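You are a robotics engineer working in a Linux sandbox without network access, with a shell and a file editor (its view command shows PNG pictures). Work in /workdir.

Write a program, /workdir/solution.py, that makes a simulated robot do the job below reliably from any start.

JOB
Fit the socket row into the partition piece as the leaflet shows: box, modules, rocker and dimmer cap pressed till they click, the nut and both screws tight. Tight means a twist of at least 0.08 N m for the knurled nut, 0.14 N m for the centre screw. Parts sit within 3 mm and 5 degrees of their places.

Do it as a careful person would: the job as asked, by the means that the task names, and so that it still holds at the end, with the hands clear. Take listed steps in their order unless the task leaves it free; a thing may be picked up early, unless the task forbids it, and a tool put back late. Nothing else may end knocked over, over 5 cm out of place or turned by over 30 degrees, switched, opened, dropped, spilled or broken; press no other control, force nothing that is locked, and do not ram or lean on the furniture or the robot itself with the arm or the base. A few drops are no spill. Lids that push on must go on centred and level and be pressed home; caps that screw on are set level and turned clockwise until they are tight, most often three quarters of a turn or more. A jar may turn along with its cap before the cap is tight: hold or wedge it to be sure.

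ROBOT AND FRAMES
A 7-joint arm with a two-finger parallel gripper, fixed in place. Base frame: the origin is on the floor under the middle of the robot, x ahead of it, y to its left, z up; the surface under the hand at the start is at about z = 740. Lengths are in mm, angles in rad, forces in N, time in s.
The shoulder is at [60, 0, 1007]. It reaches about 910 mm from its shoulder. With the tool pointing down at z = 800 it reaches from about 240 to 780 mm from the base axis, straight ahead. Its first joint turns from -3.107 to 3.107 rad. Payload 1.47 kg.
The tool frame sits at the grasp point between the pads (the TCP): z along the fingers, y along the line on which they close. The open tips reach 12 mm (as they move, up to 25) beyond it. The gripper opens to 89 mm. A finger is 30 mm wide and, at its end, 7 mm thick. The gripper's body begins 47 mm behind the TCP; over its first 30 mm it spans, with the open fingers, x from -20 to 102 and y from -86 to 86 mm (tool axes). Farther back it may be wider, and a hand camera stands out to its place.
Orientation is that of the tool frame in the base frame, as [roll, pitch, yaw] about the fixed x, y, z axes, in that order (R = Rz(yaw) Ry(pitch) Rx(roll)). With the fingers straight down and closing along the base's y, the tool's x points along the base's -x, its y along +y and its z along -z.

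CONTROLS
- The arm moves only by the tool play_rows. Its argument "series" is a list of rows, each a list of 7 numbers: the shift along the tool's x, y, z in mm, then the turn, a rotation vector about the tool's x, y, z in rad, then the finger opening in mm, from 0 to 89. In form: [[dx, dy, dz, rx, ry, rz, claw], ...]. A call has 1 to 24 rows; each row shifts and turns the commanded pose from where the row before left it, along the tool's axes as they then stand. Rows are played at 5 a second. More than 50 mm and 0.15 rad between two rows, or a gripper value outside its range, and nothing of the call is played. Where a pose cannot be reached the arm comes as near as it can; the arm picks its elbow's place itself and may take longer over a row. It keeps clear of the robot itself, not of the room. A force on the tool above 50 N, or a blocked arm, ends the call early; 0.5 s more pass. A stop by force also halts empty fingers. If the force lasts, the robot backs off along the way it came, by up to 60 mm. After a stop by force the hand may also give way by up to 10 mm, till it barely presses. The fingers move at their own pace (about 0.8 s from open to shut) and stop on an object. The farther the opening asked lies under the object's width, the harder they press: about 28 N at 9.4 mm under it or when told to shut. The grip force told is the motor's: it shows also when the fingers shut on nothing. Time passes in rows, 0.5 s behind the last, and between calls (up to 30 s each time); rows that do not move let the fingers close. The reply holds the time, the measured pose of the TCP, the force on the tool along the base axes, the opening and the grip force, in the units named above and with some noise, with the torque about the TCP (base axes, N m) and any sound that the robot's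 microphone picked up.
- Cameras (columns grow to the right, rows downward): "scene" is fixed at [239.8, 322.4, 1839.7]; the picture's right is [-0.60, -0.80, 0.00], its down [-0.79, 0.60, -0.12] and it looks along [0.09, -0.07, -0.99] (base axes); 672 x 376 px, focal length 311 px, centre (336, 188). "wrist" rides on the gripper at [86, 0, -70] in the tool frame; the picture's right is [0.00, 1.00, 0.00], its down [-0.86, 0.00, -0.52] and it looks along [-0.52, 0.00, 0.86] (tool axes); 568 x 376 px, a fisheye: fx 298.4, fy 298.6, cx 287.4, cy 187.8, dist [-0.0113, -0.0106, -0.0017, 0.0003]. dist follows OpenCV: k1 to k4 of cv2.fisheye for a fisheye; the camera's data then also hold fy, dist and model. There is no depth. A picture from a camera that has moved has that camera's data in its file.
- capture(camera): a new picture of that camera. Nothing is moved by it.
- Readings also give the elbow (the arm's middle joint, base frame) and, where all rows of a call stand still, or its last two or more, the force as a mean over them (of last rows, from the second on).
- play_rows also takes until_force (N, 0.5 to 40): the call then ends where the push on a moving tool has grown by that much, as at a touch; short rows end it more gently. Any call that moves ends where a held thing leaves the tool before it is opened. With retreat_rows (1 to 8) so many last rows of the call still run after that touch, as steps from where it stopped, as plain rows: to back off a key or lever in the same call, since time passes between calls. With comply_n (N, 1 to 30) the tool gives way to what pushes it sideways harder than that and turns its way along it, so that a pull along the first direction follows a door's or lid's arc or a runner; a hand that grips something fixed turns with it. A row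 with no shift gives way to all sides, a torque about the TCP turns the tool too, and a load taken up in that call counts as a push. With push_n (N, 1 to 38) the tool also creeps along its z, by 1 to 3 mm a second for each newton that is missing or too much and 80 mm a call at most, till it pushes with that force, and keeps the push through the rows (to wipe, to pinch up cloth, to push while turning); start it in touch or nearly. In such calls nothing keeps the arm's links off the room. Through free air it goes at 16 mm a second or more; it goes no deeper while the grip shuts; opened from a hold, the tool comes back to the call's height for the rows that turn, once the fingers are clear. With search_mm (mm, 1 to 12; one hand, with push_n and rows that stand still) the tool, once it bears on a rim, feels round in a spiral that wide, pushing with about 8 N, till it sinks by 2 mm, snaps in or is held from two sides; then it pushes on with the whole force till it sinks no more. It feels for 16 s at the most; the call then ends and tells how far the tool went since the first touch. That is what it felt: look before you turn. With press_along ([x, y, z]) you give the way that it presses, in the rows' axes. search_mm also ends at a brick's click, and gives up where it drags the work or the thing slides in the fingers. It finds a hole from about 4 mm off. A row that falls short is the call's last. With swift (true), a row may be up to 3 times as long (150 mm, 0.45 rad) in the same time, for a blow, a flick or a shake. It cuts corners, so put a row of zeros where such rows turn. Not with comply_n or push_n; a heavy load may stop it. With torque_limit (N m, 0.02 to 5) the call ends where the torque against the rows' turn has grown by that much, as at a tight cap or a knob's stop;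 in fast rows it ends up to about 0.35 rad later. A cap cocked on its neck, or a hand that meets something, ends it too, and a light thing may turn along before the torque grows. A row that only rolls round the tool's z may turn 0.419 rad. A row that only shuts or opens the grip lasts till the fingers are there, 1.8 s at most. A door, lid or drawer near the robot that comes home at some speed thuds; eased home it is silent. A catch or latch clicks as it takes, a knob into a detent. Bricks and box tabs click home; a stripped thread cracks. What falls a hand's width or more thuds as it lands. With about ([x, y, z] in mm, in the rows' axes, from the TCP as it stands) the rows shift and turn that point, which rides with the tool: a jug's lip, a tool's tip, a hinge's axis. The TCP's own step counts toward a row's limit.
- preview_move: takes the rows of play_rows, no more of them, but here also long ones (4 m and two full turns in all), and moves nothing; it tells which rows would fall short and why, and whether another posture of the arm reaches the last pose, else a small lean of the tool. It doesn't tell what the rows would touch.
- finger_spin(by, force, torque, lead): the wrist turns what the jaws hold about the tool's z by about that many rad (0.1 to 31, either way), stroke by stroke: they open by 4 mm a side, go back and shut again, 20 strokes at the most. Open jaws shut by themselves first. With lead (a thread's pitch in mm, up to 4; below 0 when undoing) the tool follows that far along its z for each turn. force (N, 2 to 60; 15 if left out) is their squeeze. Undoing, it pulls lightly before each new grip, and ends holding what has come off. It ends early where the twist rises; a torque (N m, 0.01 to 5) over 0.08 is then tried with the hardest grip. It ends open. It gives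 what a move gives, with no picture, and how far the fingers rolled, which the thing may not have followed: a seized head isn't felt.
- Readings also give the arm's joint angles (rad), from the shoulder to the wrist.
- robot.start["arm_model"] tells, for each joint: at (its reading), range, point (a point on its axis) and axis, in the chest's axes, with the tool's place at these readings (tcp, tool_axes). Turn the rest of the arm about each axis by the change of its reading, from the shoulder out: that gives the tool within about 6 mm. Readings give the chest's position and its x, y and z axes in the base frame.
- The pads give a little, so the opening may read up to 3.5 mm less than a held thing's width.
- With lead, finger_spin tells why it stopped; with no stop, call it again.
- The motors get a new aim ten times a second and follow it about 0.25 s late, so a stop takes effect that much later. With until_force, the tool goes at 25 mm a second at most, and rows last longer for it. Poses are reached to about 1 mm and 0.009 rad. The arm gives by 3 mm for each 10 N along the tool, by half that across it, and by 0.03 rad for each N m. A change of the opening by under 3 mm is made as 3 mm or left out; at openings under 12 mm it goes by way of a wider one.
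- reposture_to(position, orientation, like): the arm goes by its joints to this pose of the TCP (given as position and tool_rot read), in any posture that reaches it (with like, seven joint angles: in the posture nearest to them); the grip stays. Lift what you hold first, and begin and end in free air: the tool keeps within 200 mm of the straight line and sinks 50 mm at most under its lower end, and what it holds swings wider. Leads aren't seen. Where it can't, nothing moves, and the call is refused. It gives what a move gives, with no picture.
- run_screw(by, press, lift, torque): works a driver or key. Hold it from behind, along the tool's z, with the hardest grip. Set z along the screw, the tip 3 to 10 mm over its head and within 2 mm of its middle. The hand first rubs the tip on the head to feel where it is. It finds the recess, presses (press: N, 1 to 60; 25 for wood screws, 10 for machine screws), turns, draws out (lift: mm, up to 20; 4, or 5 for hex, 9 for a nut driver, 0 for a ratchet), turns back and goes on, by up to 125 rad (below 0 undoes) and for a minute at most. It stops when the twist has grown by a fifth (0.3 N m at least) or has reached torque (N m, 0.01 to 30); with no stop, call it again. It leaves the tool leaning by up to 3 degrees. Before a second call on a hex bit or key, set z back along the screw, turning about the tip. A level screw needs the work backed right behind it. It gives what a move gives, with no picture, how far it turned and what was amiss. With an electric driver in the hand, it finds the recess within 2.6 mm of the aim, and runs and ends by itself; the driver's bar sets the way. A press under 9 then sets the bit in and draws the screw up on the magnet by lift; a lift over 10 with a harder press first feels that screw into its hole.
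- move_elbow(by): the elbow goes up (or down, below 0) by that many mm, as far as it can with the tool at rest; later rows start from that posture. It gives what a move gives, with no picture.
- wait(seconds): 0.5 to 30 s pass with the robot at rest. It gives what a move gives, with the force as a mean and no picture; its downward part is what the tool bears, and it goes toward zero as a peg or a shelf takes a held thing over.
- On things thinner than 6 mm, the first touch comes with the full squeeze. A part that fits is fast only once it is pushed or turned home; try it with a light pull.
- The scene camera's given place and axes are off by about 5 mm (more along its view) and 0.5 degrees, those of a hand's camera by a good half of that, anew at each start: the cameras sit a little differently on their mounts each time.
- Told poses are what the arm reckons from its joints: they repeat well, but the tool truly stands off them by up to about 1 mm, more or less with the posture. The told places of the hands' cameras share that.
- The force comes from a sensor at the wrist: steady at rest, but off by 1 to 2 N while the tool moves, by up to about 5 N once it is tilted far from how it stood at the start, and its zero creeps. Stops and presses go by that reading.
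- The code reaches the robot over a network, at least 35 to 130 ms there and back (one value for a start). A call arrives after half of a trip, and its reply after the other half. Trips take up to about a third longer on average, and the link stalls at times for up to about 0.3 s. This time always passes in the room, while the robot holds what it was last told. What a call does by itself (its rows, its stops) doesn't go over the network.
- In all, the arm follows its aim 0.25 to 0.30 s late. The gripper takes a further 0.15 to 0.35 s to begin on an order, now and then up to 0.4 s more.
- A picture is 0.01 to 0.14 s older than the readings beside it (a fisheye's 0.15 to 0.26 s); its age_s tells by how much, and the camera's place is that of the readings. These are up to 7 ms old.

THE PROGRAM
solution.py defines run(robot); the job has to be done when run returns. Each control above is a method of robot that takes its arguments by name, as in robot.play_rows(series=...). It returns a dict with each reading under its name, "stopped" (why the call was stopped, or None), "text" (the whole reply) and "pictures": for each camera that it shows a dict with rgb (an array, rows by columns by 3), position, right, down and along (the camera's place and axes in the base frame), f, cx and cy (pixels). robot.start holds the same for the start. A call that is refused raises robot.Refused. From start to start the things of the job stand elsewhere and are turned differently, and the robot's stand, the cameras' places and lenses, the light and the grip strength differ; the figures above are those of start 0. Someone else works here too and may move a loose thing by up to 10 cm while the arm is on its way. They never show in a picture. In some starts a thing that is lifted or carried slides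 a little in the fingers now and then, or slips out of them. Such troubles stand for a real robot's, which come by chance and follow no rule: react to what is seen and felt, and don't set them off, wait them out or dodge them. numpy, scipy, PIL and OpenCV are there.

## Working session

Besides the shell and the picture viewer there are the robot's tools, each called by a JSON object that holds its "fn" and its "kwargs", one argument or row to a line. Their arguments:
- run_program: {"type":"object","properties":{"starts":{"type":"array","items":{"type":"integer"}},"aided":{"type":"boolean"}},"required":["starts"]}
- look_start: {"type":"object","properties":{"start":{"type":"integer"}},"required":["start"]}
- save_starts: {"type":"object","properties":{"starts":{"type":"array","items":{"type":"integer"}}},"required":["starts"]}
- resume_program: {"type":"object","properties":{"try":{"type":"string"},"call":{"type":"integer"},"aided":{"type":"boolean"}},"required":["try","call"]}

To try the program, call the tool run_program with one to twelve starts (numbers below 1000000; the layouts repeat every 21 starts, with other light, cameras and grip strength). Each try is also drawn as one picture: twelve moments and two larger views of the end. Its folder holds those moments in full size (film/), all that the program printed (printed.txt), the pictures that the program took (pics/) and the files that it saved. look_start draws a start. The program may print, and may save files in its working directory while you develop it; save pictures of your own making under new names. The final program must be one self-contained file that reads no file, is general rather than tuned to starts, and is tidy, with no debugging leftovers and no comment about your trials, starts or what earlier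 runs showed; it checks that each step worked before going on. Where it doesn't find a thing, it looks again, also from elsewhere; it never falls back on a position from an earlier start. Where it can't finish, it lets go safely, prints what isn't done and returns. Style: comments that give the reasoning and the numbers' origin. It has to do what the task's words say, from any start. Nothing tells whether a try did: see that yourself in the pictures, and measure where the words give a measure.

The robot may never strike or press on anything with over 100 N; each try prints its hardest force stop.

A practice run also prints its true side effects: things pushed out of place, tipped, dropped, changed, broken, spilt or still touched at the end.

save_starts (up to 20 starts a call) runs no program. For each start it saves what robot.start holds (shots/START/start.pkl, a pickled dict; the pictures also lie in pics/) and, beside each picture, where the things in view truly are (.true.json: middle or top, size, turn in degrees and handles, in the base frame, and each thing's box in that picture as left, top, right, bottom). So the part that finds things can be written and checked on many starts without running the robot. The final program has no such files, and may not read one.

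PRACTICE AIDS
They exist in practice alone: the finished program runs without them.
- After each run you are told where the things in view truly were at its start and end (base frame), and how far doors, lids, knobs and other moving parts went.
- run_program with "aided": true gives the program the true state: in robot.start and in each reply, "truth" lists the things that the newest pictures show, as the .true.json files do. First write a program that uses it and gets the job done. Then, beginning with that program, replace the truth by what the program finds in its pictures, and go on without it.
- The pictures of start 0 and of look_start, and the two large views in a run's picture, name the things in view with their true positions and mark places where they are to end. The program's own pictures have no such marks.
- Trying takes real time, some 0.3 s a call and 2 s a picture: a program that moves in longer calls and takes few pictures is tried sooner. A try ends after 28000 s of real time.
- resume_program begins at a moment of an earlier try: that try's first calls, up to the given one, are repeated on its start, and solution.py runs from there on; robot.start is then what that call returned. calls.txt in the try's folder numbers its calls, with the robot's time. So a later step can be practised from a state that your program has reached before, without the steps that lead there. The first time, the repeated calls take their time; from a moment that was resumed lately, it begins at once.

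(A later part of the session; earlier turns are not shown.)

```bash
cd /workdir && wc -l src/*.py dev/*.py && cat build.sh && cat src/a_arm.py
```

```text
   270 src/a_arm.py
   215 src/b_shapes.py
   169 src/c_vision.py
    56 src/d_screw.py
   127 src/d_survey.py
   269 src/e_bench.py
   200 src/f_hand.py
   175 src/g_take.py
   341 src/h_job.py
    11 src/z_run.py
    30 dev/aid.py
    33 dev/ba.py
    92 dev/base.py
     7 dev/c1.py
    10 dev/c10.py
    22 dev/c11.py
     9 dev/c12.py
    10 dev/c13.py
    12 dev/c14.py
    12 dev/c15.py
    18 dev/c16.py
    14 dev/c17.py
    20 dev/c18.py
    13 dev/c19.py
    10 dev/c2.py
    17 dev/c20.py
    16 dev/c21.py
    10 dev/c22.py
    12 dev/c23.py
     4 dev/c24.py
    13 dev/c25.py
     7 dev/c26.py
     7 dev/c27.py
     4 dev/c28.py
    10 dev/c29.py
     3 dev/c3.py
    12 dev/c4.py
    12 dev/c5.py
    14 dev/c6.py
     9 dev/c7.py
    10 dev/c8.py
    13 dev/c9.py
     7 dev/ed.py
    26 dev/h2.py
    17 dev/holds.py
    13 dev/lands.py
     7 dev/lastv.py
    12 dev/lib.py
    24 dev/m1.py
    32 dev/m2.py
    11 dev/m3.py
    36 dev/m4.py
    19 dev/m5.py
     8 dev/m6.py
    13 dev/m7.py
     9 dev/m8.py
    12 dev/m9.py
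    39 dev/meas.py
     6 dev/mk.py
    38 dev/plan.py
    11 dev/sum18.py
    29 dev/sv.py
    18 dev/t1.py
    37 dev/t2.py
    12 dev/t3.py
    16 dev/t4.py
    24 dev/t5.py
     5 dev/t6.py
    12 dev/t7.py
    12 dev/t8.py
    10 dev/t9.py
    36 dev/trace.py
    81 dev/vis.py
  2950 total
#!/bin/bash
# build.sh main.py : development build with tracing
cd /workdir; cat src/[a-y]_*.py dev/trace.py dev/aid.py "$@" > solution.py
import heapq
from contextlib import suppress
from itertools import islice, product

import cv2
import numpy as np
from scipy.fft import fft2, ifft2
from scipy.optimize import minimize
from scipy.spatial.transform import Rotation

UP = np.array([0., 0., 1.])
DEG = np.pi / 180


class Trouble(Exception):
    """A step did not work; whoever catches it tries again or gives up."""


class Refusal(Trouble):
    """The robot did not take a call."""


# ---------------------------------------------------------------- poses (4 x 4 matrices, mm)

def pose(p=(0, 0, 0), turn=(0, 0, 0)):
    T = np.eye(4)
    T[:3, :3] = cv2.Rodrigues(np.asarray(turn, float))[0]
    T[:3, 3] = p
    return T


def flat(x, y, z, yaw=0.):
    return pose((x, y, z), (0, 0, yaw))


def inv(T):
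    out = np.eye(4)
    out[:3, :3] = T[:3, :3].T
    out[:3, 3] = -T[:3, :3].T @ T[:3, 3]
    return out


def apply(T, points):
    return np.asarray(points, float) @ T[:3, :3].T + T[:3, 3]


def turn_of(T):
    return Rotation.from_matrix(T[:3, :3]).as_rotvec()


def yaw_of(T):
    return np.arctan2(T[1, 0], T[0, 0])


def lean_of(T):
    """Angle between a pose's z and the vertical, up or down."""
    return np.arccos(min(1., abs(T[2, 2])))


def raised(T, dz):
    return pose((0, 0, dz)) @ T


def wrap(angle, period=2 * np.pi):
    return (angle + period / 2) % period - period / 2


def norm(v):
    return float(np.linalg.norm(v))


def between(A, B, share):
    T = A @ pose(turn=turn_of(inv(A) @ B) * share)
    T[:3, 3] = A[:3, 3] + (B[:3, 3] - A[:3, 3]) * share
    return T


# A level pose times DOWN is the tool pointing down, its camera on the pose's +x side.
DOWN = pose(turn=(np.pi, 0, 0))


def tip(opening):
    """How far the fingertips reach beyond the TCP: they swing on links of 55 mm, which
    stand straight at an opening of 19 mm (measured by touching the bench)."""
    return 25.3 - 55 + np.sqrt(55 ** 2 - (opening / 2 - 9.5) ** 2)


# ---------------------------------------------------------------- the arm

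SPRING = 1.85     # N for each mm that the commanded pose lies under a tool that bears on something


class Chain:
    """The arm's kinematics, from the model that the robot tells at the start."""

    def __init__(self, start):
        model = start["arm_model"]
        chest = np.eye(4)
        chest[:3, :3] = np.array(start["chest axes"]).T
        chest[:3, 3] = start["chest position"]
        self.at, self.range = np.array(model["at"]), np.array(model["range"])
        self.points = apply(chest, model["point"])
        self.axes = np.array(model["axis"]) @ chest[:3, :3].T
        self.axes /= np.linalg.norm(self.axes, axis=1)[:, None]
        self.tool = chest @ pose(model["tcp"], Rotation.from_matrix(np.array(model["tool_axes"]).T).as_rotvec())
        self.shoulder = self.points[0]

    def forward(self, q):
        """The tool's pose, and a point on each joint's axis and that axis."""
        R, t, points, axes = np.eye(3), np.zeros(3), [], []
        for point, axis, angle in zip(self.points, self.axes, q - self.at):
            points.append(R @ point + t)
            axes.append(R @ axis)
            R = R @ cv2.Rodrigues(axis * angle)[0]
            t = points[-1] - R @ point
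        T = np.eye(4)
        T[:3, :3], T[:3, 3] = R, t
        return T @ self.tool, np.array(points), np.array(axes)

    def polar(self, T):
        x, y = T[:2, 3] - self.shoulder[:2]
        return np.hypot(x, y), np.arctan2(y, x)

    def solve(self, T, near=None):
        """Joints for a pose with the elbow on top (third joint at 0), or None. Margins are
        kept to the joints' ends and to the stretched arm, where it would follow badly, and the
        elbow is kept from swinging far back, where the camera's mast stands."""
        bearing = self.polar(T)[1]
        heading = np.arctan2(T[0, 1], -T[1, 1])
        q = np.array([bearing, 0.3, 0, 1.6, 0, 1.2, wrap(bearing - heading)] if near is None else near, float)
        q[2] = 0
        free = [0, 1, 3, 4, 5, 6]
        for _ in range(30):
            now, points, axes = self.forward(q)
            error = np.r_[(T[:3, 3] - now[:3, 3]) / 300, now[:3, :3] @ turn_of(inv(now) @ T)]
            if np.abs(error).max() < 1e-3:
                q[6] = wrap(q[6])
                inside = np.all((q > self.range[:, 0] + 0.12) & (q < self.range[:, 1] - 0.12))
                return q if inside and q[3] > 0.72 and q[1] > -0.75 else None
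            J = np.c_[np.cross(axes, now[:3, 3] - points) / 300, axes].T[:, free]
            step = J.T @ np.linalg.solve(J @ J.T + 1e-3 * np.eye(6), error)
            q[free] += step * min(1, 0.5 / np.abs(step).max())
        return None


class Arm:
    """Turns poses into rows. Rows count from the commanded pose, so that one is tracked."""

    def __init__(self, robot):
        self.robot, self.chain = robot, Chain(robot.start)
        self.reply, self.heard = robot.start, ""
        self.slipped = False
        self.aim, self.opening = self.pose, 89.

    @property
    def pose(self):
        return pose(self.reply["position"], Rotation.from_euler("xyz", self.reply["tool_rot"]).as_rotvec())

    @property
    def joints(self):
        return np.array(self.reply["joint angles"])

    @property
    def width(self):
        return self.reply["width"]

    @property
    def force(self):
        return np.array(self.reply["contact_force"])

    @property
    def snapped(self):
        """A push fit is heard to snap as it takes and to pop if it is pulled out again."""
        return self.heard.rfind("snap") > self.heard.rfind("pop")

    def call(self, control, **arguments):
        try:
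            self.reply = getattr(self.robot, control)(**arguments)
        except self.robot.Refused as refusal:
            raise Refusal(f"{control} was refused: {refusal}")
        self.heard += "".join(line for line in self.reply["text"].splitlines() if line.startswith("heard"))
        trace(self, control, arguments)
        # Fingers that press while they stand apart give way, which is told as a slip too.
        if "left the tool" in (self.reply["stopped"] or "") and self.opening == 0:
            self.slipped = True
            raise Trouble("a thing slipped out of the fingers")
        return self.reply["stopped"]

    def resync(self):
        """After a stop the commanded pose is where the tool got to. Its turn is kept unless
        that changed, since the readings' turn is coarser than the tracked one."""
        turned = norm(turn_of(inv(self.aim) @ self.pose)) > 0.03
        self.aim = self.pose if turned else pose(self.reply["position"], turn_of(self.aim))

    def play(self, poses, still=0, **options):
        """Go through the poses, then stand for some rows. Gives the reason of a stop, if any."""
        poses = list(poses)
        poses += [poses[-1] if poses else self.aim] * still
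        for first in range(0, len(poses), 24):
            rows = []
            for T in poses[first:first + 24]:
                # The robot takes a row to 0.1 mm and 0.001 rad, so the aim is tracked that way too.
                step = inv(self.aim) @ T
                shift, turn = step[:3, 3].round(1), turn_of(step).round(3)
                rows.append([float(v) for v in (*shift, *turn, self.opening)])
                self.aim = self.aim @ pose(shift, turn)
            stopped = self.call("play_rows", series=rows, **options)
            if "out of reach" in self.reply["text"]:
                self.resync()
                raise Trouble("the arm fell short of a pose")
            if stopped or (norm(self.force) < 3 and norm(self.aim[:3, 3] - self.reply["position"]) > 4.5):
                self.resync()
            if stopped:
                return stopped
        return None

    def line(self, T, step=40., still=0, **options):
        move = inv(self.aim) @ T
        count = int(max(1, np.ceil(norm(move[:3, 3]) / step), np.ceil(norm(turn_of(move)) / 0.13)))
        return self.play([between(self.aim, T, (i + 1) / count) for i in range(count)], still, **options)

    def lift(self, by, step=40., **options):
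        return self.line(raised(self.aim, by), step, **options)

    def shift(self, by, step=40., **options):
        return self.line(pose(by) @ self.aim, step, **options)

    def press(self, rest):
        """Push straight down, in steps, till a push fit snaps. They take up to 45 N, and at 50 N
        the robot stops by itself. The arm would push the tool outward by half as much, so the
        aim is drawn inward and follows the sideways force."""
        bearing = self.chain.polar(self.aim)[1]
        inward = -0.13 * np.array([np.cos(bearing), np.sin(bearing)])
        for _ in range(12):
            push = self.force[2] - rest
            if push > 45.5 or self.snapped:
                break
            depth = min(5, (47 - push) / 2)
            if self.shift((*(inward * depth * (push > 3) + 0.12 * self.force[:2]), -depth), step=3, still=1):
                break
        # Some push is left on, since a pull of 5 N may undo the fit.
        push = self.force[2] - rest
        if push > 8:
            self.shift((self.reply["position"] - self.aim[:3, 3]) * (1 - 6 / push), step=3, still=1)

    def push(self, force, rows, rest, **options):
        """Let the robot itself keep up a downward push. It does not tell how deep it leaves the
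        commanded pose, so that is reckoned from the load."""
        self.play([], still=rows, push_n=force, press_along=[float(v) for v in -self.aim[2, :3]], **options)
        self.aim = pose(self.pose[:3, 3] - (self.force[2] - rest) / SPRING * UP, turn_of(self.aim))

    def relax(self, rest=0.):
        """Take the aim back to where the tool stands, so that it bears on nothing."""
        for _ in range(3):
            if abs(self.force[2] - rest) < 3 and norm(self.force[:2]) < 3:
                break
            self.shift(np.array(self.reply["position"]) - self.aim[:3, 3] + 0.1 * (self.force - rest * UP), step=8, still=1)

    def grip(self, opening):
        self.opening = float(np.clip(opening, 0, 89))
        return self.play([], still=3)

    def swing(self, T, joints):
        """Go to a pose by the joints, which also brings the elbow back on top."""
        self.call("reposture_to", position=[float(v) for v in T[:3, 3]], like=[float(v) for v in joints],
                  orientation=[float(v) for v in Rotation.from_matrix(T[:3, :3]).as_euler("xyz")])
        self.aim = T
        if self.reply["stopped"]:
            self.resync()
            raise Trouble("the arm was stopped on its way")
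```

```bash
cd /workdir && cat src/b_shapes.py src/c_vision.py
```

```text
# ---------------------------------------------------------------- shapes
# Sizes were measured in close pictures. A part's frame has its origin under its middle and
# its x along the row. An edge sample is: point, tangent, and the depth of the face under the
# edge, given below 0 where the edge is rounded and shows only as an outline.

def stroke(a, b, count, drop=0.):
    a, b = np.array(a, float), np.array(b, float)
    share = 0.06 + 0.88 * (np.arange(count)[:, None] + 0.5) / count
    return np.c_[a + (b - a) * share, np.tile((b - a) / norm(b - a), (count, 1)), np.full(count, drop)]


def rectangle(length, width, z, x=0., y=0., drop=0., pitch=3.):
    corners = [(x + i * length / 2, y + j * width / 2, z) for i, j in ((-1, -1), (1, -1), (1, 1), (-1, 1))]
    return np.vstack([stroke(corners[i], corners[(i + 1) % 4], max(2, int((length, width)[i % 2] / pitch)), drop)
                      for i in range(4)])


def circle(diameter, z, x=0., y=0., drop=0.):
    a = np.linspace(0, 2 * np.pi, max(10, int(diameter * 1.3)), endpoint=False)
    return np.c_[x + diameter / 2 * np.cos(a), y + diameter / 2 * np.sin(a), 0 * a + z,
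                 -np.sin(a), np.cos(a), 0 * a, 0 * a + drop]


def hole(edges):
    """Outlines run with the material on their left, so a hole's runs the other way round."""
    return edges * (1, 1, 1, -1, -1, -1, 1)


def apply_edges(T, edges):
    return np.c_[apply(T, edges[:, :3]), edges[:, 3:6] @ T[:3, :3].T, edges[:, 6]]


def block(length, width, low, high, x=0., y=0.):
    """A solid is the matrix that takes the cube from -1 to 1 to it, so poses move it."""
    return pose((x, y, (low + high) / 2)) @ np.diag([length / 2, width / 2, (high - low) / 2, 1])


def beam(a, b, half):
    """A solid round the line from a to b."""
    solid = pose((a + b) / 2, Rotation.align_vectors([b - a], [UP])[0].as_rotvec())
    return solid @ np.diag([half, half, norm(b - a) / 2 + half / 2, 1])


def clearance(A, B, enough=40.):
    """The least gap between two sets of solids, by separating axes; below 0 they overlap."""
    apart = A[:, None, :3, 3] - B[None, :, :3, 3]
    size = [np.linalg.norm(S[:, :3, :3], axis=(1, 2)) for S in (A, B)]
    i, j = np.nonzero(np.linalg.norm(apart, axis=2) < size[0][:, None] + size[1] + enough)
    if not len(i):
        return enough
    a, b = A[i, :3, :3].swapaxes(1, 2), B[j, :3, :3].swapaxes(1, 2)
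    axes = np.concatenate([a, b, np.cross(a[:, :, None], b[:, None]).reshape(-1, 9, 3)], 1)
    lengths = np.linalg.norm(axes, axis=2)
    gaps = np.abs((axes * apart[i, j, None]).sum(2)) - np.abs(axes @ np.concatenate([a, b], 1).swapaxes(1, 2)).sum(2)
    return min(enough, np.where(lengths > 1e-3, gaps / (lengths + 1e-9), -1e3).max(1).min())


def lowest(solids):
    return (solids[:, 2, 3] - np.abs(solids[:, 2, :3]).sum(1)).min()


def hidden(eye, points, solids, grow=0.):
    """Which points have a solid between them and the eye."""
    if not len(solids):
        return np.zeros(len(points), bool)
    half = np.linalg.norm(solids[:, :3, :3], axis=1)[:, None]
    axes = solids[:, :3, :3] / half
    start = (eye - solids[:, None, :3, 3]) @ axes
    ray = (points - eye) @ axes + 1e-9
    a, b = (-half - grow - start) / ray, (half + grow - start) / ray
    enter, leave = np.minimum(a, b).max(2), np.maximum(a, b).min(2)
    return ((enter < leave) & (leave > 0) & (enter < 1)).any(0)


def spots(xs, ys, z):
    return np.array([(x, y, z) for x in xs for y in ys], float)


class Shape:
    """tone is the colour at the points of face, as tone() gives it. marks are dark points that
    tell a square part from itself turned by a quarter. slack is how many pixels an edge may be
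    off: more on a bevel, which shows now one border, now the other."""

    def __init__(self, edges, solids, tone, face, marks=None, slack=0.8, turn=(0, 180)):
        self.edges, self.solids, self.tone, self.face = np.vstack(edges), np.array(solids), np.array(tone), face
        self.marks, self.slack, self.turn = marks, slack, turn
        self.height = (self.solids[:, 2, 3] + np.abs(self.solids[:, 2, :3]).sum(1)).max()


PITCH = 71.                                  # from one place of the row to the next
PLACES = (np.arange(4) - 1.5) * PITCH
BOARD = 62.5                                 # the partition's top over the bench
SLOT = (282., 68.2)                          # its opening
PLATE, BLOCK_TOP, BLOCK = 28., 38., 46.      # a module's plate, and the block that stands on it
BUSH = 10.                                   # the threaded bush on the dimmer module
RIM = 45.                                    # the box's rim over its bottom
FRAME_TOP, LEDGE = 12., 7.                   # the frame's face, and the ledge that bears the covers
COVER, COVER_FLOOR = 55., 9.                 # a cover's side, and the floor that bears its screw
LEANING = pose(turn=(57 * DEG, 0, 0))        # the leaflet's slope
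BIT, DRIVER = 6., 225.6                      # the driver's tip and top over the bench when it is in its block
HEAD, SHANK, SCREW = 9., 10.5, 15.           # a screw: width of the head, length under it and in all
# A screw's frame is that of one lying on head and tip, with the head over the origin and the
# tip toward -x. This is where its tip then is, with z up its axis.
SCREW_TIP = pose((0, 0, 4.8), (0, 76.5 * DEG, 0)) @ pose((0, 0, -12.5))
WHITE, RED = (-0.12, 0.27, 0.39), (0.87, 0.2, -0.7)


def module(tone, *edges, extra=()):
    return Shape([rectangle(70, 70, PLATE), rectangle(BLOCK, BLOCK, PLATE), rectangle(42, 42, BLOCK_TOP, drop=-10),
                  rectangle(5, 5, PLATE, y=30), rectangle(5, 5, PLATE, y=-30), *edges],
                 [block(70, 70, PLATE - 1.5, PLATE), block(BLOCK, BLOCK, 0, PLATE + 6), block(42, 42, PLATE, BLOCK_TOP), *extra],
                 tone, spots((-15, 15), (-15, 15), BLOCK_TOP), spots((-1, 1), (-31, -29, 29, 31), PLATE))


def corners(z, out=19):
    return spots((-out, out), (-out, out), z)


SHAPES = {
    "partition": Shape(
        [rectangle(340, 150, BOARD, drop=12, pitch=6), hole(rectangle(*SLOT, BOARD, drop=12, pitch=6))]
        + [circle(7.3, BOARD, x, y) for x in (-150, 0, 150) for y in (-60, 60)],
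        [block(340, 41, BOARD - 12.5, BOARD, y=s * 54.6) for s in (-1, 1)]
        + [block(29, 150, BOARD - 12.5, BOARD, x=s * 155.5) for s in (-1, 1)]
        + [block(340, 34, 0, BOARD - 12.5, y=s * 57) for s in (-1, 1)],
        (-0.34, 0.19, 0.24), spots((-100, -50, 50, 100), (-55, 55), BOARD)),
    # The leaflet leans back from its front edge, which is its origin; the slab stands for its prop too.
    "leaflet": Shape(
        [apply_edges(LEANING, stroke(a, b, count)) for a, b, count in
         (((-210, 0, 0), (210, 0, 0), 30), ((210, 0, 0), (210, 30, 0), 15), ((-210, 30, 0), (-210, 0, 0), 15))],
        [LEANING @ block(420, 316, -60, 0, y=158), block(420, 90, 0, 160, y=150)],
        (-0.08, 0.2, 0), apply(LEANING, spots(range(-190, 191, 20), (8, 30, 60), 0)), slack=1.5, turn=(-35, 35)),
    # The driver as it stands in its block: the cross on its top and the black pads on two sides.
    "driver": Shape(
        [rectangle(12, 2.7, DRIVER, pitch=1.5), rectangle(2.7, 12, DRIVER, pitch=1.5)]
        + [apply_edges(pose((0, s * 21.5, 163.7), (np.pi / 2, 0, 0)), rectangle(25.9, 64, 0, pitch=2)) for s in (-1, 1)],
        [block(42, 42, 120, DRIVER), block(26, 26, 92, 120), block(6, 6, BIT, 92)], RED, corners(DRIVER, 11)),
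    # The block is as brown as the bench, so it is told by the driver that stands in it.
    "tool block": Shape(
        [rectangle(70, 105, 70), rectangle(12, 2.7, DRIVER, pitch=1), rectangle(2.7, 12, DRIVER, pitch=1)],
        [block(70, 105, 0, 70)], RED, corners(DRIVER, 11), slack=1.5),
    "box": Shape(
        [rectangle(286.6, 73.2, RIM, pitch=4), rectangle(276.4, 62.8, RIM, pitch=4)]
        + [circle(20, 3, x) for x in PLACES],
        [block(286, 5, 0, RIM, y=s * 34) for s in (-1, 1)] + [block(5, 73, 0, RIM, x=s * 140.7) for s in (-1, 1)]
        + [block(280, 66, 0, 2)] + [block(2, 64, 0, RIM - 3, x=x) for x in (-PITCH, 0, PITCH)]
        + [block(7, 7, 0, RIM + 1, x, s * 30) for x in PLACES for s in (-1, 1)],
        (0.77, -0.5, -0.87), spots(np.r_[PLACES - 18, PLACES + 18], (-12, 12), 3)),
    "frame": Shape(
        [rectangle(292.4, 79.4, FRAME_TOP, drop=-12, pitch=4)] + [rectangle(47, 47, LEDGE, x, pitch=4) for x in PLACES]
        + [hole(rectangle(56, 56, FRAME_TOP, x, drop=5, pitch=4)) for x in PLACES],
        [block(294, 12.5, 0, FRAME_TOP, y=s * 34.25) for s in (-1, 1)]
        + [block(15, 81, 0, FRAME_TOP, x=x) for x in (-PITCH, 0, PITCH)]
        + [block(12.5, 81, 0, FRAME_TOP, x=s * 140.75) for s in (-1, 1)]
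        + [block(280, 5, 0, LEDGE, y=s * 26) for s in (-1, 1)] + [block(24, 56, 0, LEDGE, x=x) for x in (-PITCH, 0, PITCH)]
        + [block(5, 56, 0, LEDGE, x=s * 132.5) for s in (-1, 1)],
        WHITE, spots((-PITCH, 0, PITCH), (-20, 0, 20), FRAME_TOP)),
    "dimmer module": module((-0.8, -0.3, -0.1), extra=[block(BUSH, BUSH, BLOCK_TOP, 48), block(6, 6, 48, 60)]),
    "data module": module((-0.6, 0.9, -0.55), rectangle(5, 5, BLOCK_TOP), rectangle(12, 12, BLOCK_TOP, 14),
                          rectangle(12, 12, BLOCK_TOP, -14)),
    "power module": module((-0.11, 0.27, -0.8), rectangle(5, 5, BLOCK_TOP), circle(6, BLOCK_TOP, 9.5),
                           circle(6, BLOCK_TOP, -9.5)),
    "switch module": module((-0.13, 0.28, -0.08), rectangle(14, 24, BLOCK_TOP)),
    "socket cover": Shape(
        [rectangle(COVER, COVER, 15, drop=15), hole(circle(38.1, 15, drop=6)), circle(5.3, COVER_FLOOR),
         circle(5, COVER_FLOOR, 9.5), circle(5, COVER_FLOOR, -9.5)],
        [block(COVER, COVER, 0, COVER_FLOOR)] + [block(COVER, 8, 0, 15, y=s * 23.5) for s in (-1, 1)]
        + [block(8, COVER, 0, 15, x=s * 23.5) for s in (-1, 1)],
        RED, corners(15, 21), spots((-10, -9, 9, 10), (-0.5, 0.5), COVER_FLOOR)),
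    "data cover": Shape(
        [rectangle(16.8, 53.8, 14, s * 18.3, drop=5) for s in (-1, 1)]
        + [rectangle(12, 12, 14, s * 18, pitch=2) for s in (-1, 1)] + [circle(5.3, COVER_FLOOR)],
        [block(COVER, COVER, 0, COVER_FLOOR)] + [block(17.5, COVER, 0, 14, s * 18.75) for s in (-1, 1)],
        (-0.24, 0.43, 0.13), corners(14), spots((-20, -16, 16, 20), (-2, 2), 14)),
    "dimmer cover": Shape([rectangle(COVER, COVER, 9, drop=9), circle(10.6, 9)], [block(COVER, COVER, 0, 9)],
                          WHITE, corners(9), turn=(0, 90)),
    "rocker": Shape([rectangle(54, 54, 13.2, drop=13)], [block(54, 54, 0, 13.2)], (-0.13, 0.29, 0.1), corners(13.2),
                    spots((-21, -16, -11, 11, 16, 21), np.arange(-2, 2.1, 0.5), 13.2), slack=2.),
    # The cap is black but for the disc on its top; of its outline only the foot is sharp.
    "cap": Shape([circle(25.8, 22), circle(35.7, 20.5, drop=-20), circle(36.4, 0)],
                 [flat(0, 0, 0, a * DEG) @ block(35, 9.4, 0, 20.5) for a in range(0, 180, 30)] + [block(18, 18, 0, 22)],
                 (-0.03, 0.1, -0.7), circle(31, 22)[:, :3], slack=1.2, turn=(0, 0)),
    "nut": Shape([circle(21, 9, drop=9), circle(12, 9)], [block(21, 21, 0, 9)], (0.05, -0.3, -0.1), circle(16.5, 9)[:, :3], turn=(0, 0)),
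    # A hand screwdriver and a wooden strip with two holes are only in the way.
    "hand driver": Shape([rectangle(62, 32, 22, x=-57), rectangle(90, 5.4, 15, x=50, pitch=5)],
                         [block(106, 34, 0, 22, x=-53), block(100, 6, 0, 15, x=50)],
                         (-0.08, 0.23, -0.7), spots((-75, -60, -45), (-4, 4), 28), slack=2.5, turn=(0, 360)),
    "strip": Shape([rectangle(22, 90, 14), circle(5.4, 14, y=22.5), circle(5.4, 14, y=-22.5)], [block(22, 90, 0, 14)],
                   (0.07, -0.13, 0.05), spots((-4, 4), (-34, 0, 34), 14), slack=1.5),
    "screw": Shape([circle(HEAD, 0)], [SCREW_TIP @ block(4.5, 4.5, 0, SHANK), SCREW_TIP @ block(HEAD, HEAD, SHANK, SCREW)],
                   None, None),
}


def fingers(opening):
    """The fingers in the tool's frame. Their outline was felt against an edge: 7 mm thick at
    the tip, 14 up to 40 mm from it, then widening to the knuckle."""
    end = tip(opening)
    steps = (7, 0, 10), (14, 10, 40), (19, 40, 46), (26, 46, 52), (34, 52, 56), (43, 56, 75)
    return np.array([block(30, thick, end - far, end - near, y=side * (opening + thick) / 2)
                     for side in (-1, 1) for thick, near, far in steps])


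def hand_body(opening):
    """As the scene camera shows them: the fingers' links, the tapering body, the wrist's last
    link, the camera and its stalk, and a small box on the back."""
    return np.array([block(30, opening + 90, -85, -47), block(46, 98, -75, -47), block(58, 98, -105, -75),
                     block(76, 98, -150, -105), block(90, 100, -250, -150), block(36, 26, -102, -62, x=89),
                     block(44, 10, -128, -90, x=56), block(26, 38, -120, -78, x=-43)])


def hand(opening):
    return np.concatenate([fingers(opening), hand_body(opening)])


# ---------------------------------------------------------------- pictures

class View:
    """A picture and its camera. mount is the error of the told camera pose, in its own axes."""

    def __init__(self, picture, tool=None, opening=0., on_tool=None):
        self.data, self.tool, self.opening = picture, tool, opening
        self.rgb = cv2.GaussianBlur(picture["rgb"].astype(np.float32), (0, 0), 0.6)
        axes = np.array([picture["right"], picture["down"], picture["along"]]).T
        self.told = self.camera = pose(picture["position"], Rotation.from_matrix(axes).as_rotvec())
        if on_tool is not None:
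            self.told = self.camera = tool @ on_tool
        self.fingers = [] if tool is None else tool @ fingers(opening)

    def mounted(self, mount):
        self.camera = self.told @ mount
        return self

    @property
    def eye(self):
        return self.camera[:3, 3]

    def project(self, points):
        data = self.data
        x, y, z = np.moveaxis((points - self.eye) @ self.camera[:3, :3], -1, 0)
        if "dist" in data:
            radius = np.hypot(x, y) + 1e-9
            angle = np.arctan2(radius, z)
            scale = angle * np.polyval([*data["dist"][::-1], 1], angle ** 2) / radius
        else:
            scale = 1 / np.maximum(z, 1e-3)
        return np.stack([data["f"] * scale * x + data["cx"], data.get("fy", data["f"]) * scale * y + data["cy"]], -1)

    def ground(self, pixels, height):
        """The points at that height which these pixels show."""
        data = self.data
        xy = (np.asarray(pixels, float) - (data["cx"], data["cy"])) / (data["f"], data.get("fy", data["f"]))
        radius = np.linalg.norm(xy, axis=-1, keepdims=True) + 1e-9
        angle = radius if "dist" in data else np.arctan(radius)
        for _ in range(5 * ("dist" in data)):
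            angle = radius / np.polyval([*data["dist"][::-1], 1], angle ** 2)
        ray = np.concatenate([xy / radius * np.sin(angle), np.cos(angle)], -1) @ self.camera[:3, :3].T
        return self.eye + ray * (height - self.eye[2]) / np.minimum(ray[..., 2:], -1e-3)

    def inside(self, pixels):
        """Within the picture, and within the fisheye's round field, which ends at 315 px."""
        height, width = self.rgb.shape[:2]
        u, v = pixels[..., 0], pixels[..., 1]
        good = (u > 4) & (u < width - 5) & (v > 4) & (v < height - 5)
        if "dist" in self.data:
            good &= (np.hypot(u - self.data["cx"], v - self.data["cy"]) < 305) & (v < height - 16)
        return good

    def sample(self, pixels, image=None):
        pixels = pixels.astype(np.float32)
        return cv2.remap(self.rgb if image is None else image, pixels[..., 0], pixels[..., 1], cv2.INTER_CUBIC).clip(0)

    def clear(self, solids):
        """A mask of the pixels that show neither the fingers nor these solids."""
        mask = self.inside(np.moveaxis(np.indices(self.rgb.shape[:2])[::-1], 0, -1)).astype(np.float32)
        for solid in (*self.fingers, *solids):
            # A fisheye bends long edges, so long solids are drawn piece by piece.
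            counts = np.ceil(np.linalg.norm(solid[:3, :3], axis=0) / 25).astype(int)
            lattice = np.stack(np.meshgrid(*(np.linspace(-1, 1, n + 1) for n in counts), indexing="ij"), -1)
            pixels = np.clip(self.project(apply(solid, lattice)), -2000, 2000).astype(np.int32)
            for i, j, k in np.ndindex(*counts):
                cv2.fillConvexPoly(mask, cv2.convexHull(pixels[i:i + 2, j:j + 2, k:k + 2].reshape(-1, 2)), 0)
        return cv2.erode(mask, np.ones((3, 3)))

    def meter(self, partition):
        """Take the bench's colour, which is most of what lies round the partition."""
        points = apply(partition, np.mgrid[-380:400:10, -200:200:10, 0:1].reshape(3, -1).T)
        colours = self.sample(self.project(points)[None])[0, self.sees(points, partition @ SHAPES["partition"].solids)]
        self.wood = np.median(colours, 0) if len(colours) else np.ones(3)
        for _ in range(3 * (len(colours) > 20)):
            off = np.linalg.norm(tone(colours, self.wood) * (1, 1, 0.3), axis=1)
            self.wood = np.median(colours[off <= np.median(off)], 0)
        return self

    def sees(self, points, blockers=()):
        return (self.inside(self.project(points)) & ~hidden(self.eye, points, self.fingers, 1.5)
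                & ~hidden(self.eye, points, blockers, 0.5))

    def edges(self, shape, T, reach, blockers):
        """Look for the shape's edges within reach pixels of where pose T puts them. Gives the
        samples that should show, the edge's pixel and normal at each, and which were found."""
        points = apply(T, shape.edges[:, :3])
        pixels = self.project(points)
        along = self.project(points + shape.edges[:, 3:6] @ T[:3, :3].T) - pixels
        along /= np.linalg.norm(along, axis=1)[:, None] + 1e-9
        normal = along[:, ::-1] * [-1, 1]
        shown = self.sees(points, blockers) & ~hidden(self.eye, points, T @ shape.solids, -0.4)
        # A side face seen almost edge-on puts a second edge right next to the one sought.
        drop = shape.edges[:, 6]
        side = ((self.project(points - np.abs(drop[:, None]) * T[:3, 2]) - pixels) * normal).sum(1)
        shown &= np.where(drop < 0, side < -2, (side < 0.4) | (side > 3.5))
        if not shown.any():
            return shown, pixels[shown], normal[shown], shown[shown]
        pixels, along, normal = pixels[shown], along[shown], normal[shown]
        offsets = np.arange(-reach - 0.75, reach + 0.76, 0.25)
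        line = pixels[:, None] + offsets[:, None] * normal[:, None]
        profile = sum(self.sample(line + k * along[:, None]) for k in (-1, 0, 1)) / 3
        slope = np.linalg.norm(profile[:, 4:] - profile[:, :-4], axis=2)
        before, here, after, offsets = slope[:, :-2], slope[:, 1:-1], slope[:, 2:], offsets[3:-3]
        # Of the peaks the nearest fairly strong one is taken, so strength counts by its root.
        merit = ((here >= before) & (here > after)) * np.sqrt(here) * np.exp(-0.5 * (offsets / reach) ** 2)
        best = np.arange(len(pixels)), merit.argmax(1)
        a, b, c = before[best], here[best], after[best]
        offset = offsets[best[1]] + 0.125 * np.clip((a - c) / np.minimum(a - 2 * b + c, -1e-6), -1, 1)
        return shown, pixels + offset[:, None] * normal, normal, (merit[best] > 0) & (b > 4)


def settle(residuals, x, spread, pixel):
    """Robust least squares: residuals in pixels, x drawn toward 0 as far as spread says."""
    for _ in range(4):
        r = residuals(x)
        J = np.stack([(residuals(x + step) - r) / 1e-3 for step in np.diag(spread * 1e-3)], 1)
        # Neighbouring samples share their errors, so four of them count as one.
        weight = 0.25 / (pixel ** 2 + r ** 2)
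        x = x - spread * np.linalg.solve(J.T @ (J * weight[:, None]) + np.eye(len(x)), J.T @ (weight * r) + x / spread)
    return x


# How far a pose may be from its guess: x, y, z in mm and turns about them in rad.
LYING = np.array([15, 15, 0.7, 0.002, 0.002, 0.3])
LOOSE = np.array([4, 4, 4, 0.08, 0.08, 0.08])
# Between the pads, in the tool's frame: as it was gripped, and after it has slid.
GRIPPED = np.array([1.5, 1.5, 0.4, 0.003, 0.005, 0.008])
SLID = np.array([2, 1, 3, 0.005, 0.05, 0.008])
MOUNT = np.array([2.5, 2.5, 5, 0.005, 0.005, 0.005])


class Fit:
    """The pose that lays a shape's edges on those of the pictures. With mount (the guess and
    its spread) the camera's mount is fitted along with it. share is the part of the edges that
    should show and were found within a pixel."""

    def __init__(self, shape, guess, views, spread=LYING, reach=6., blockers=(), mount=None, about=None):
        about = guess @ pose((0, 0, shape.height)) if about is None else about

        def place(x):
            if mount:
                self.mount = mount[0] @ pose(x[6:9], x[9:])
                for view in views:
                    view.mounted(self.mount)
            return about @ pose(x[:3], x[3:6]) @ inv(about) @ guess

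        def residuals(x):
            points = apply(place(x), shape.edges[:, :3])
            return np.concatenate([((view.project(points[shown][found]) - pixels[found]) * normal[found]).sum(1)
                                   for view, (shown, pixels, normal, found) in zip(views, seen)])

        spread = np.r_[spread, mount[1] if mount else []]
        if shape.turn == (0, 0) and spread[5] > 0.1:
            spread[5] = 1e-4        # a round part shows no turn
        x = np.zeros(len(spread))
        for reach in (reach, max(2., reach * 0.7), max(2., reach * 0.45), 2., 1.5):
            seen = [view.edges(shape, place(x), reach, blockers) for view in views]
            x = settle(residuals, x, spread, reach / 5)
        r = np.abs(residuals(x))
        self.pose, self.count = place(x), sum(shown.sum() for shown, *_ in seen)
        self.share = (r < shape.slack).sum() / max(self.count, 1)
        self.miss = np.median(r) if len(r) else 9.
        trace_fit(self, shape, views, seen)

    def good(self, share=0.6):
        return self.count >= 20 and self.share >= share
```

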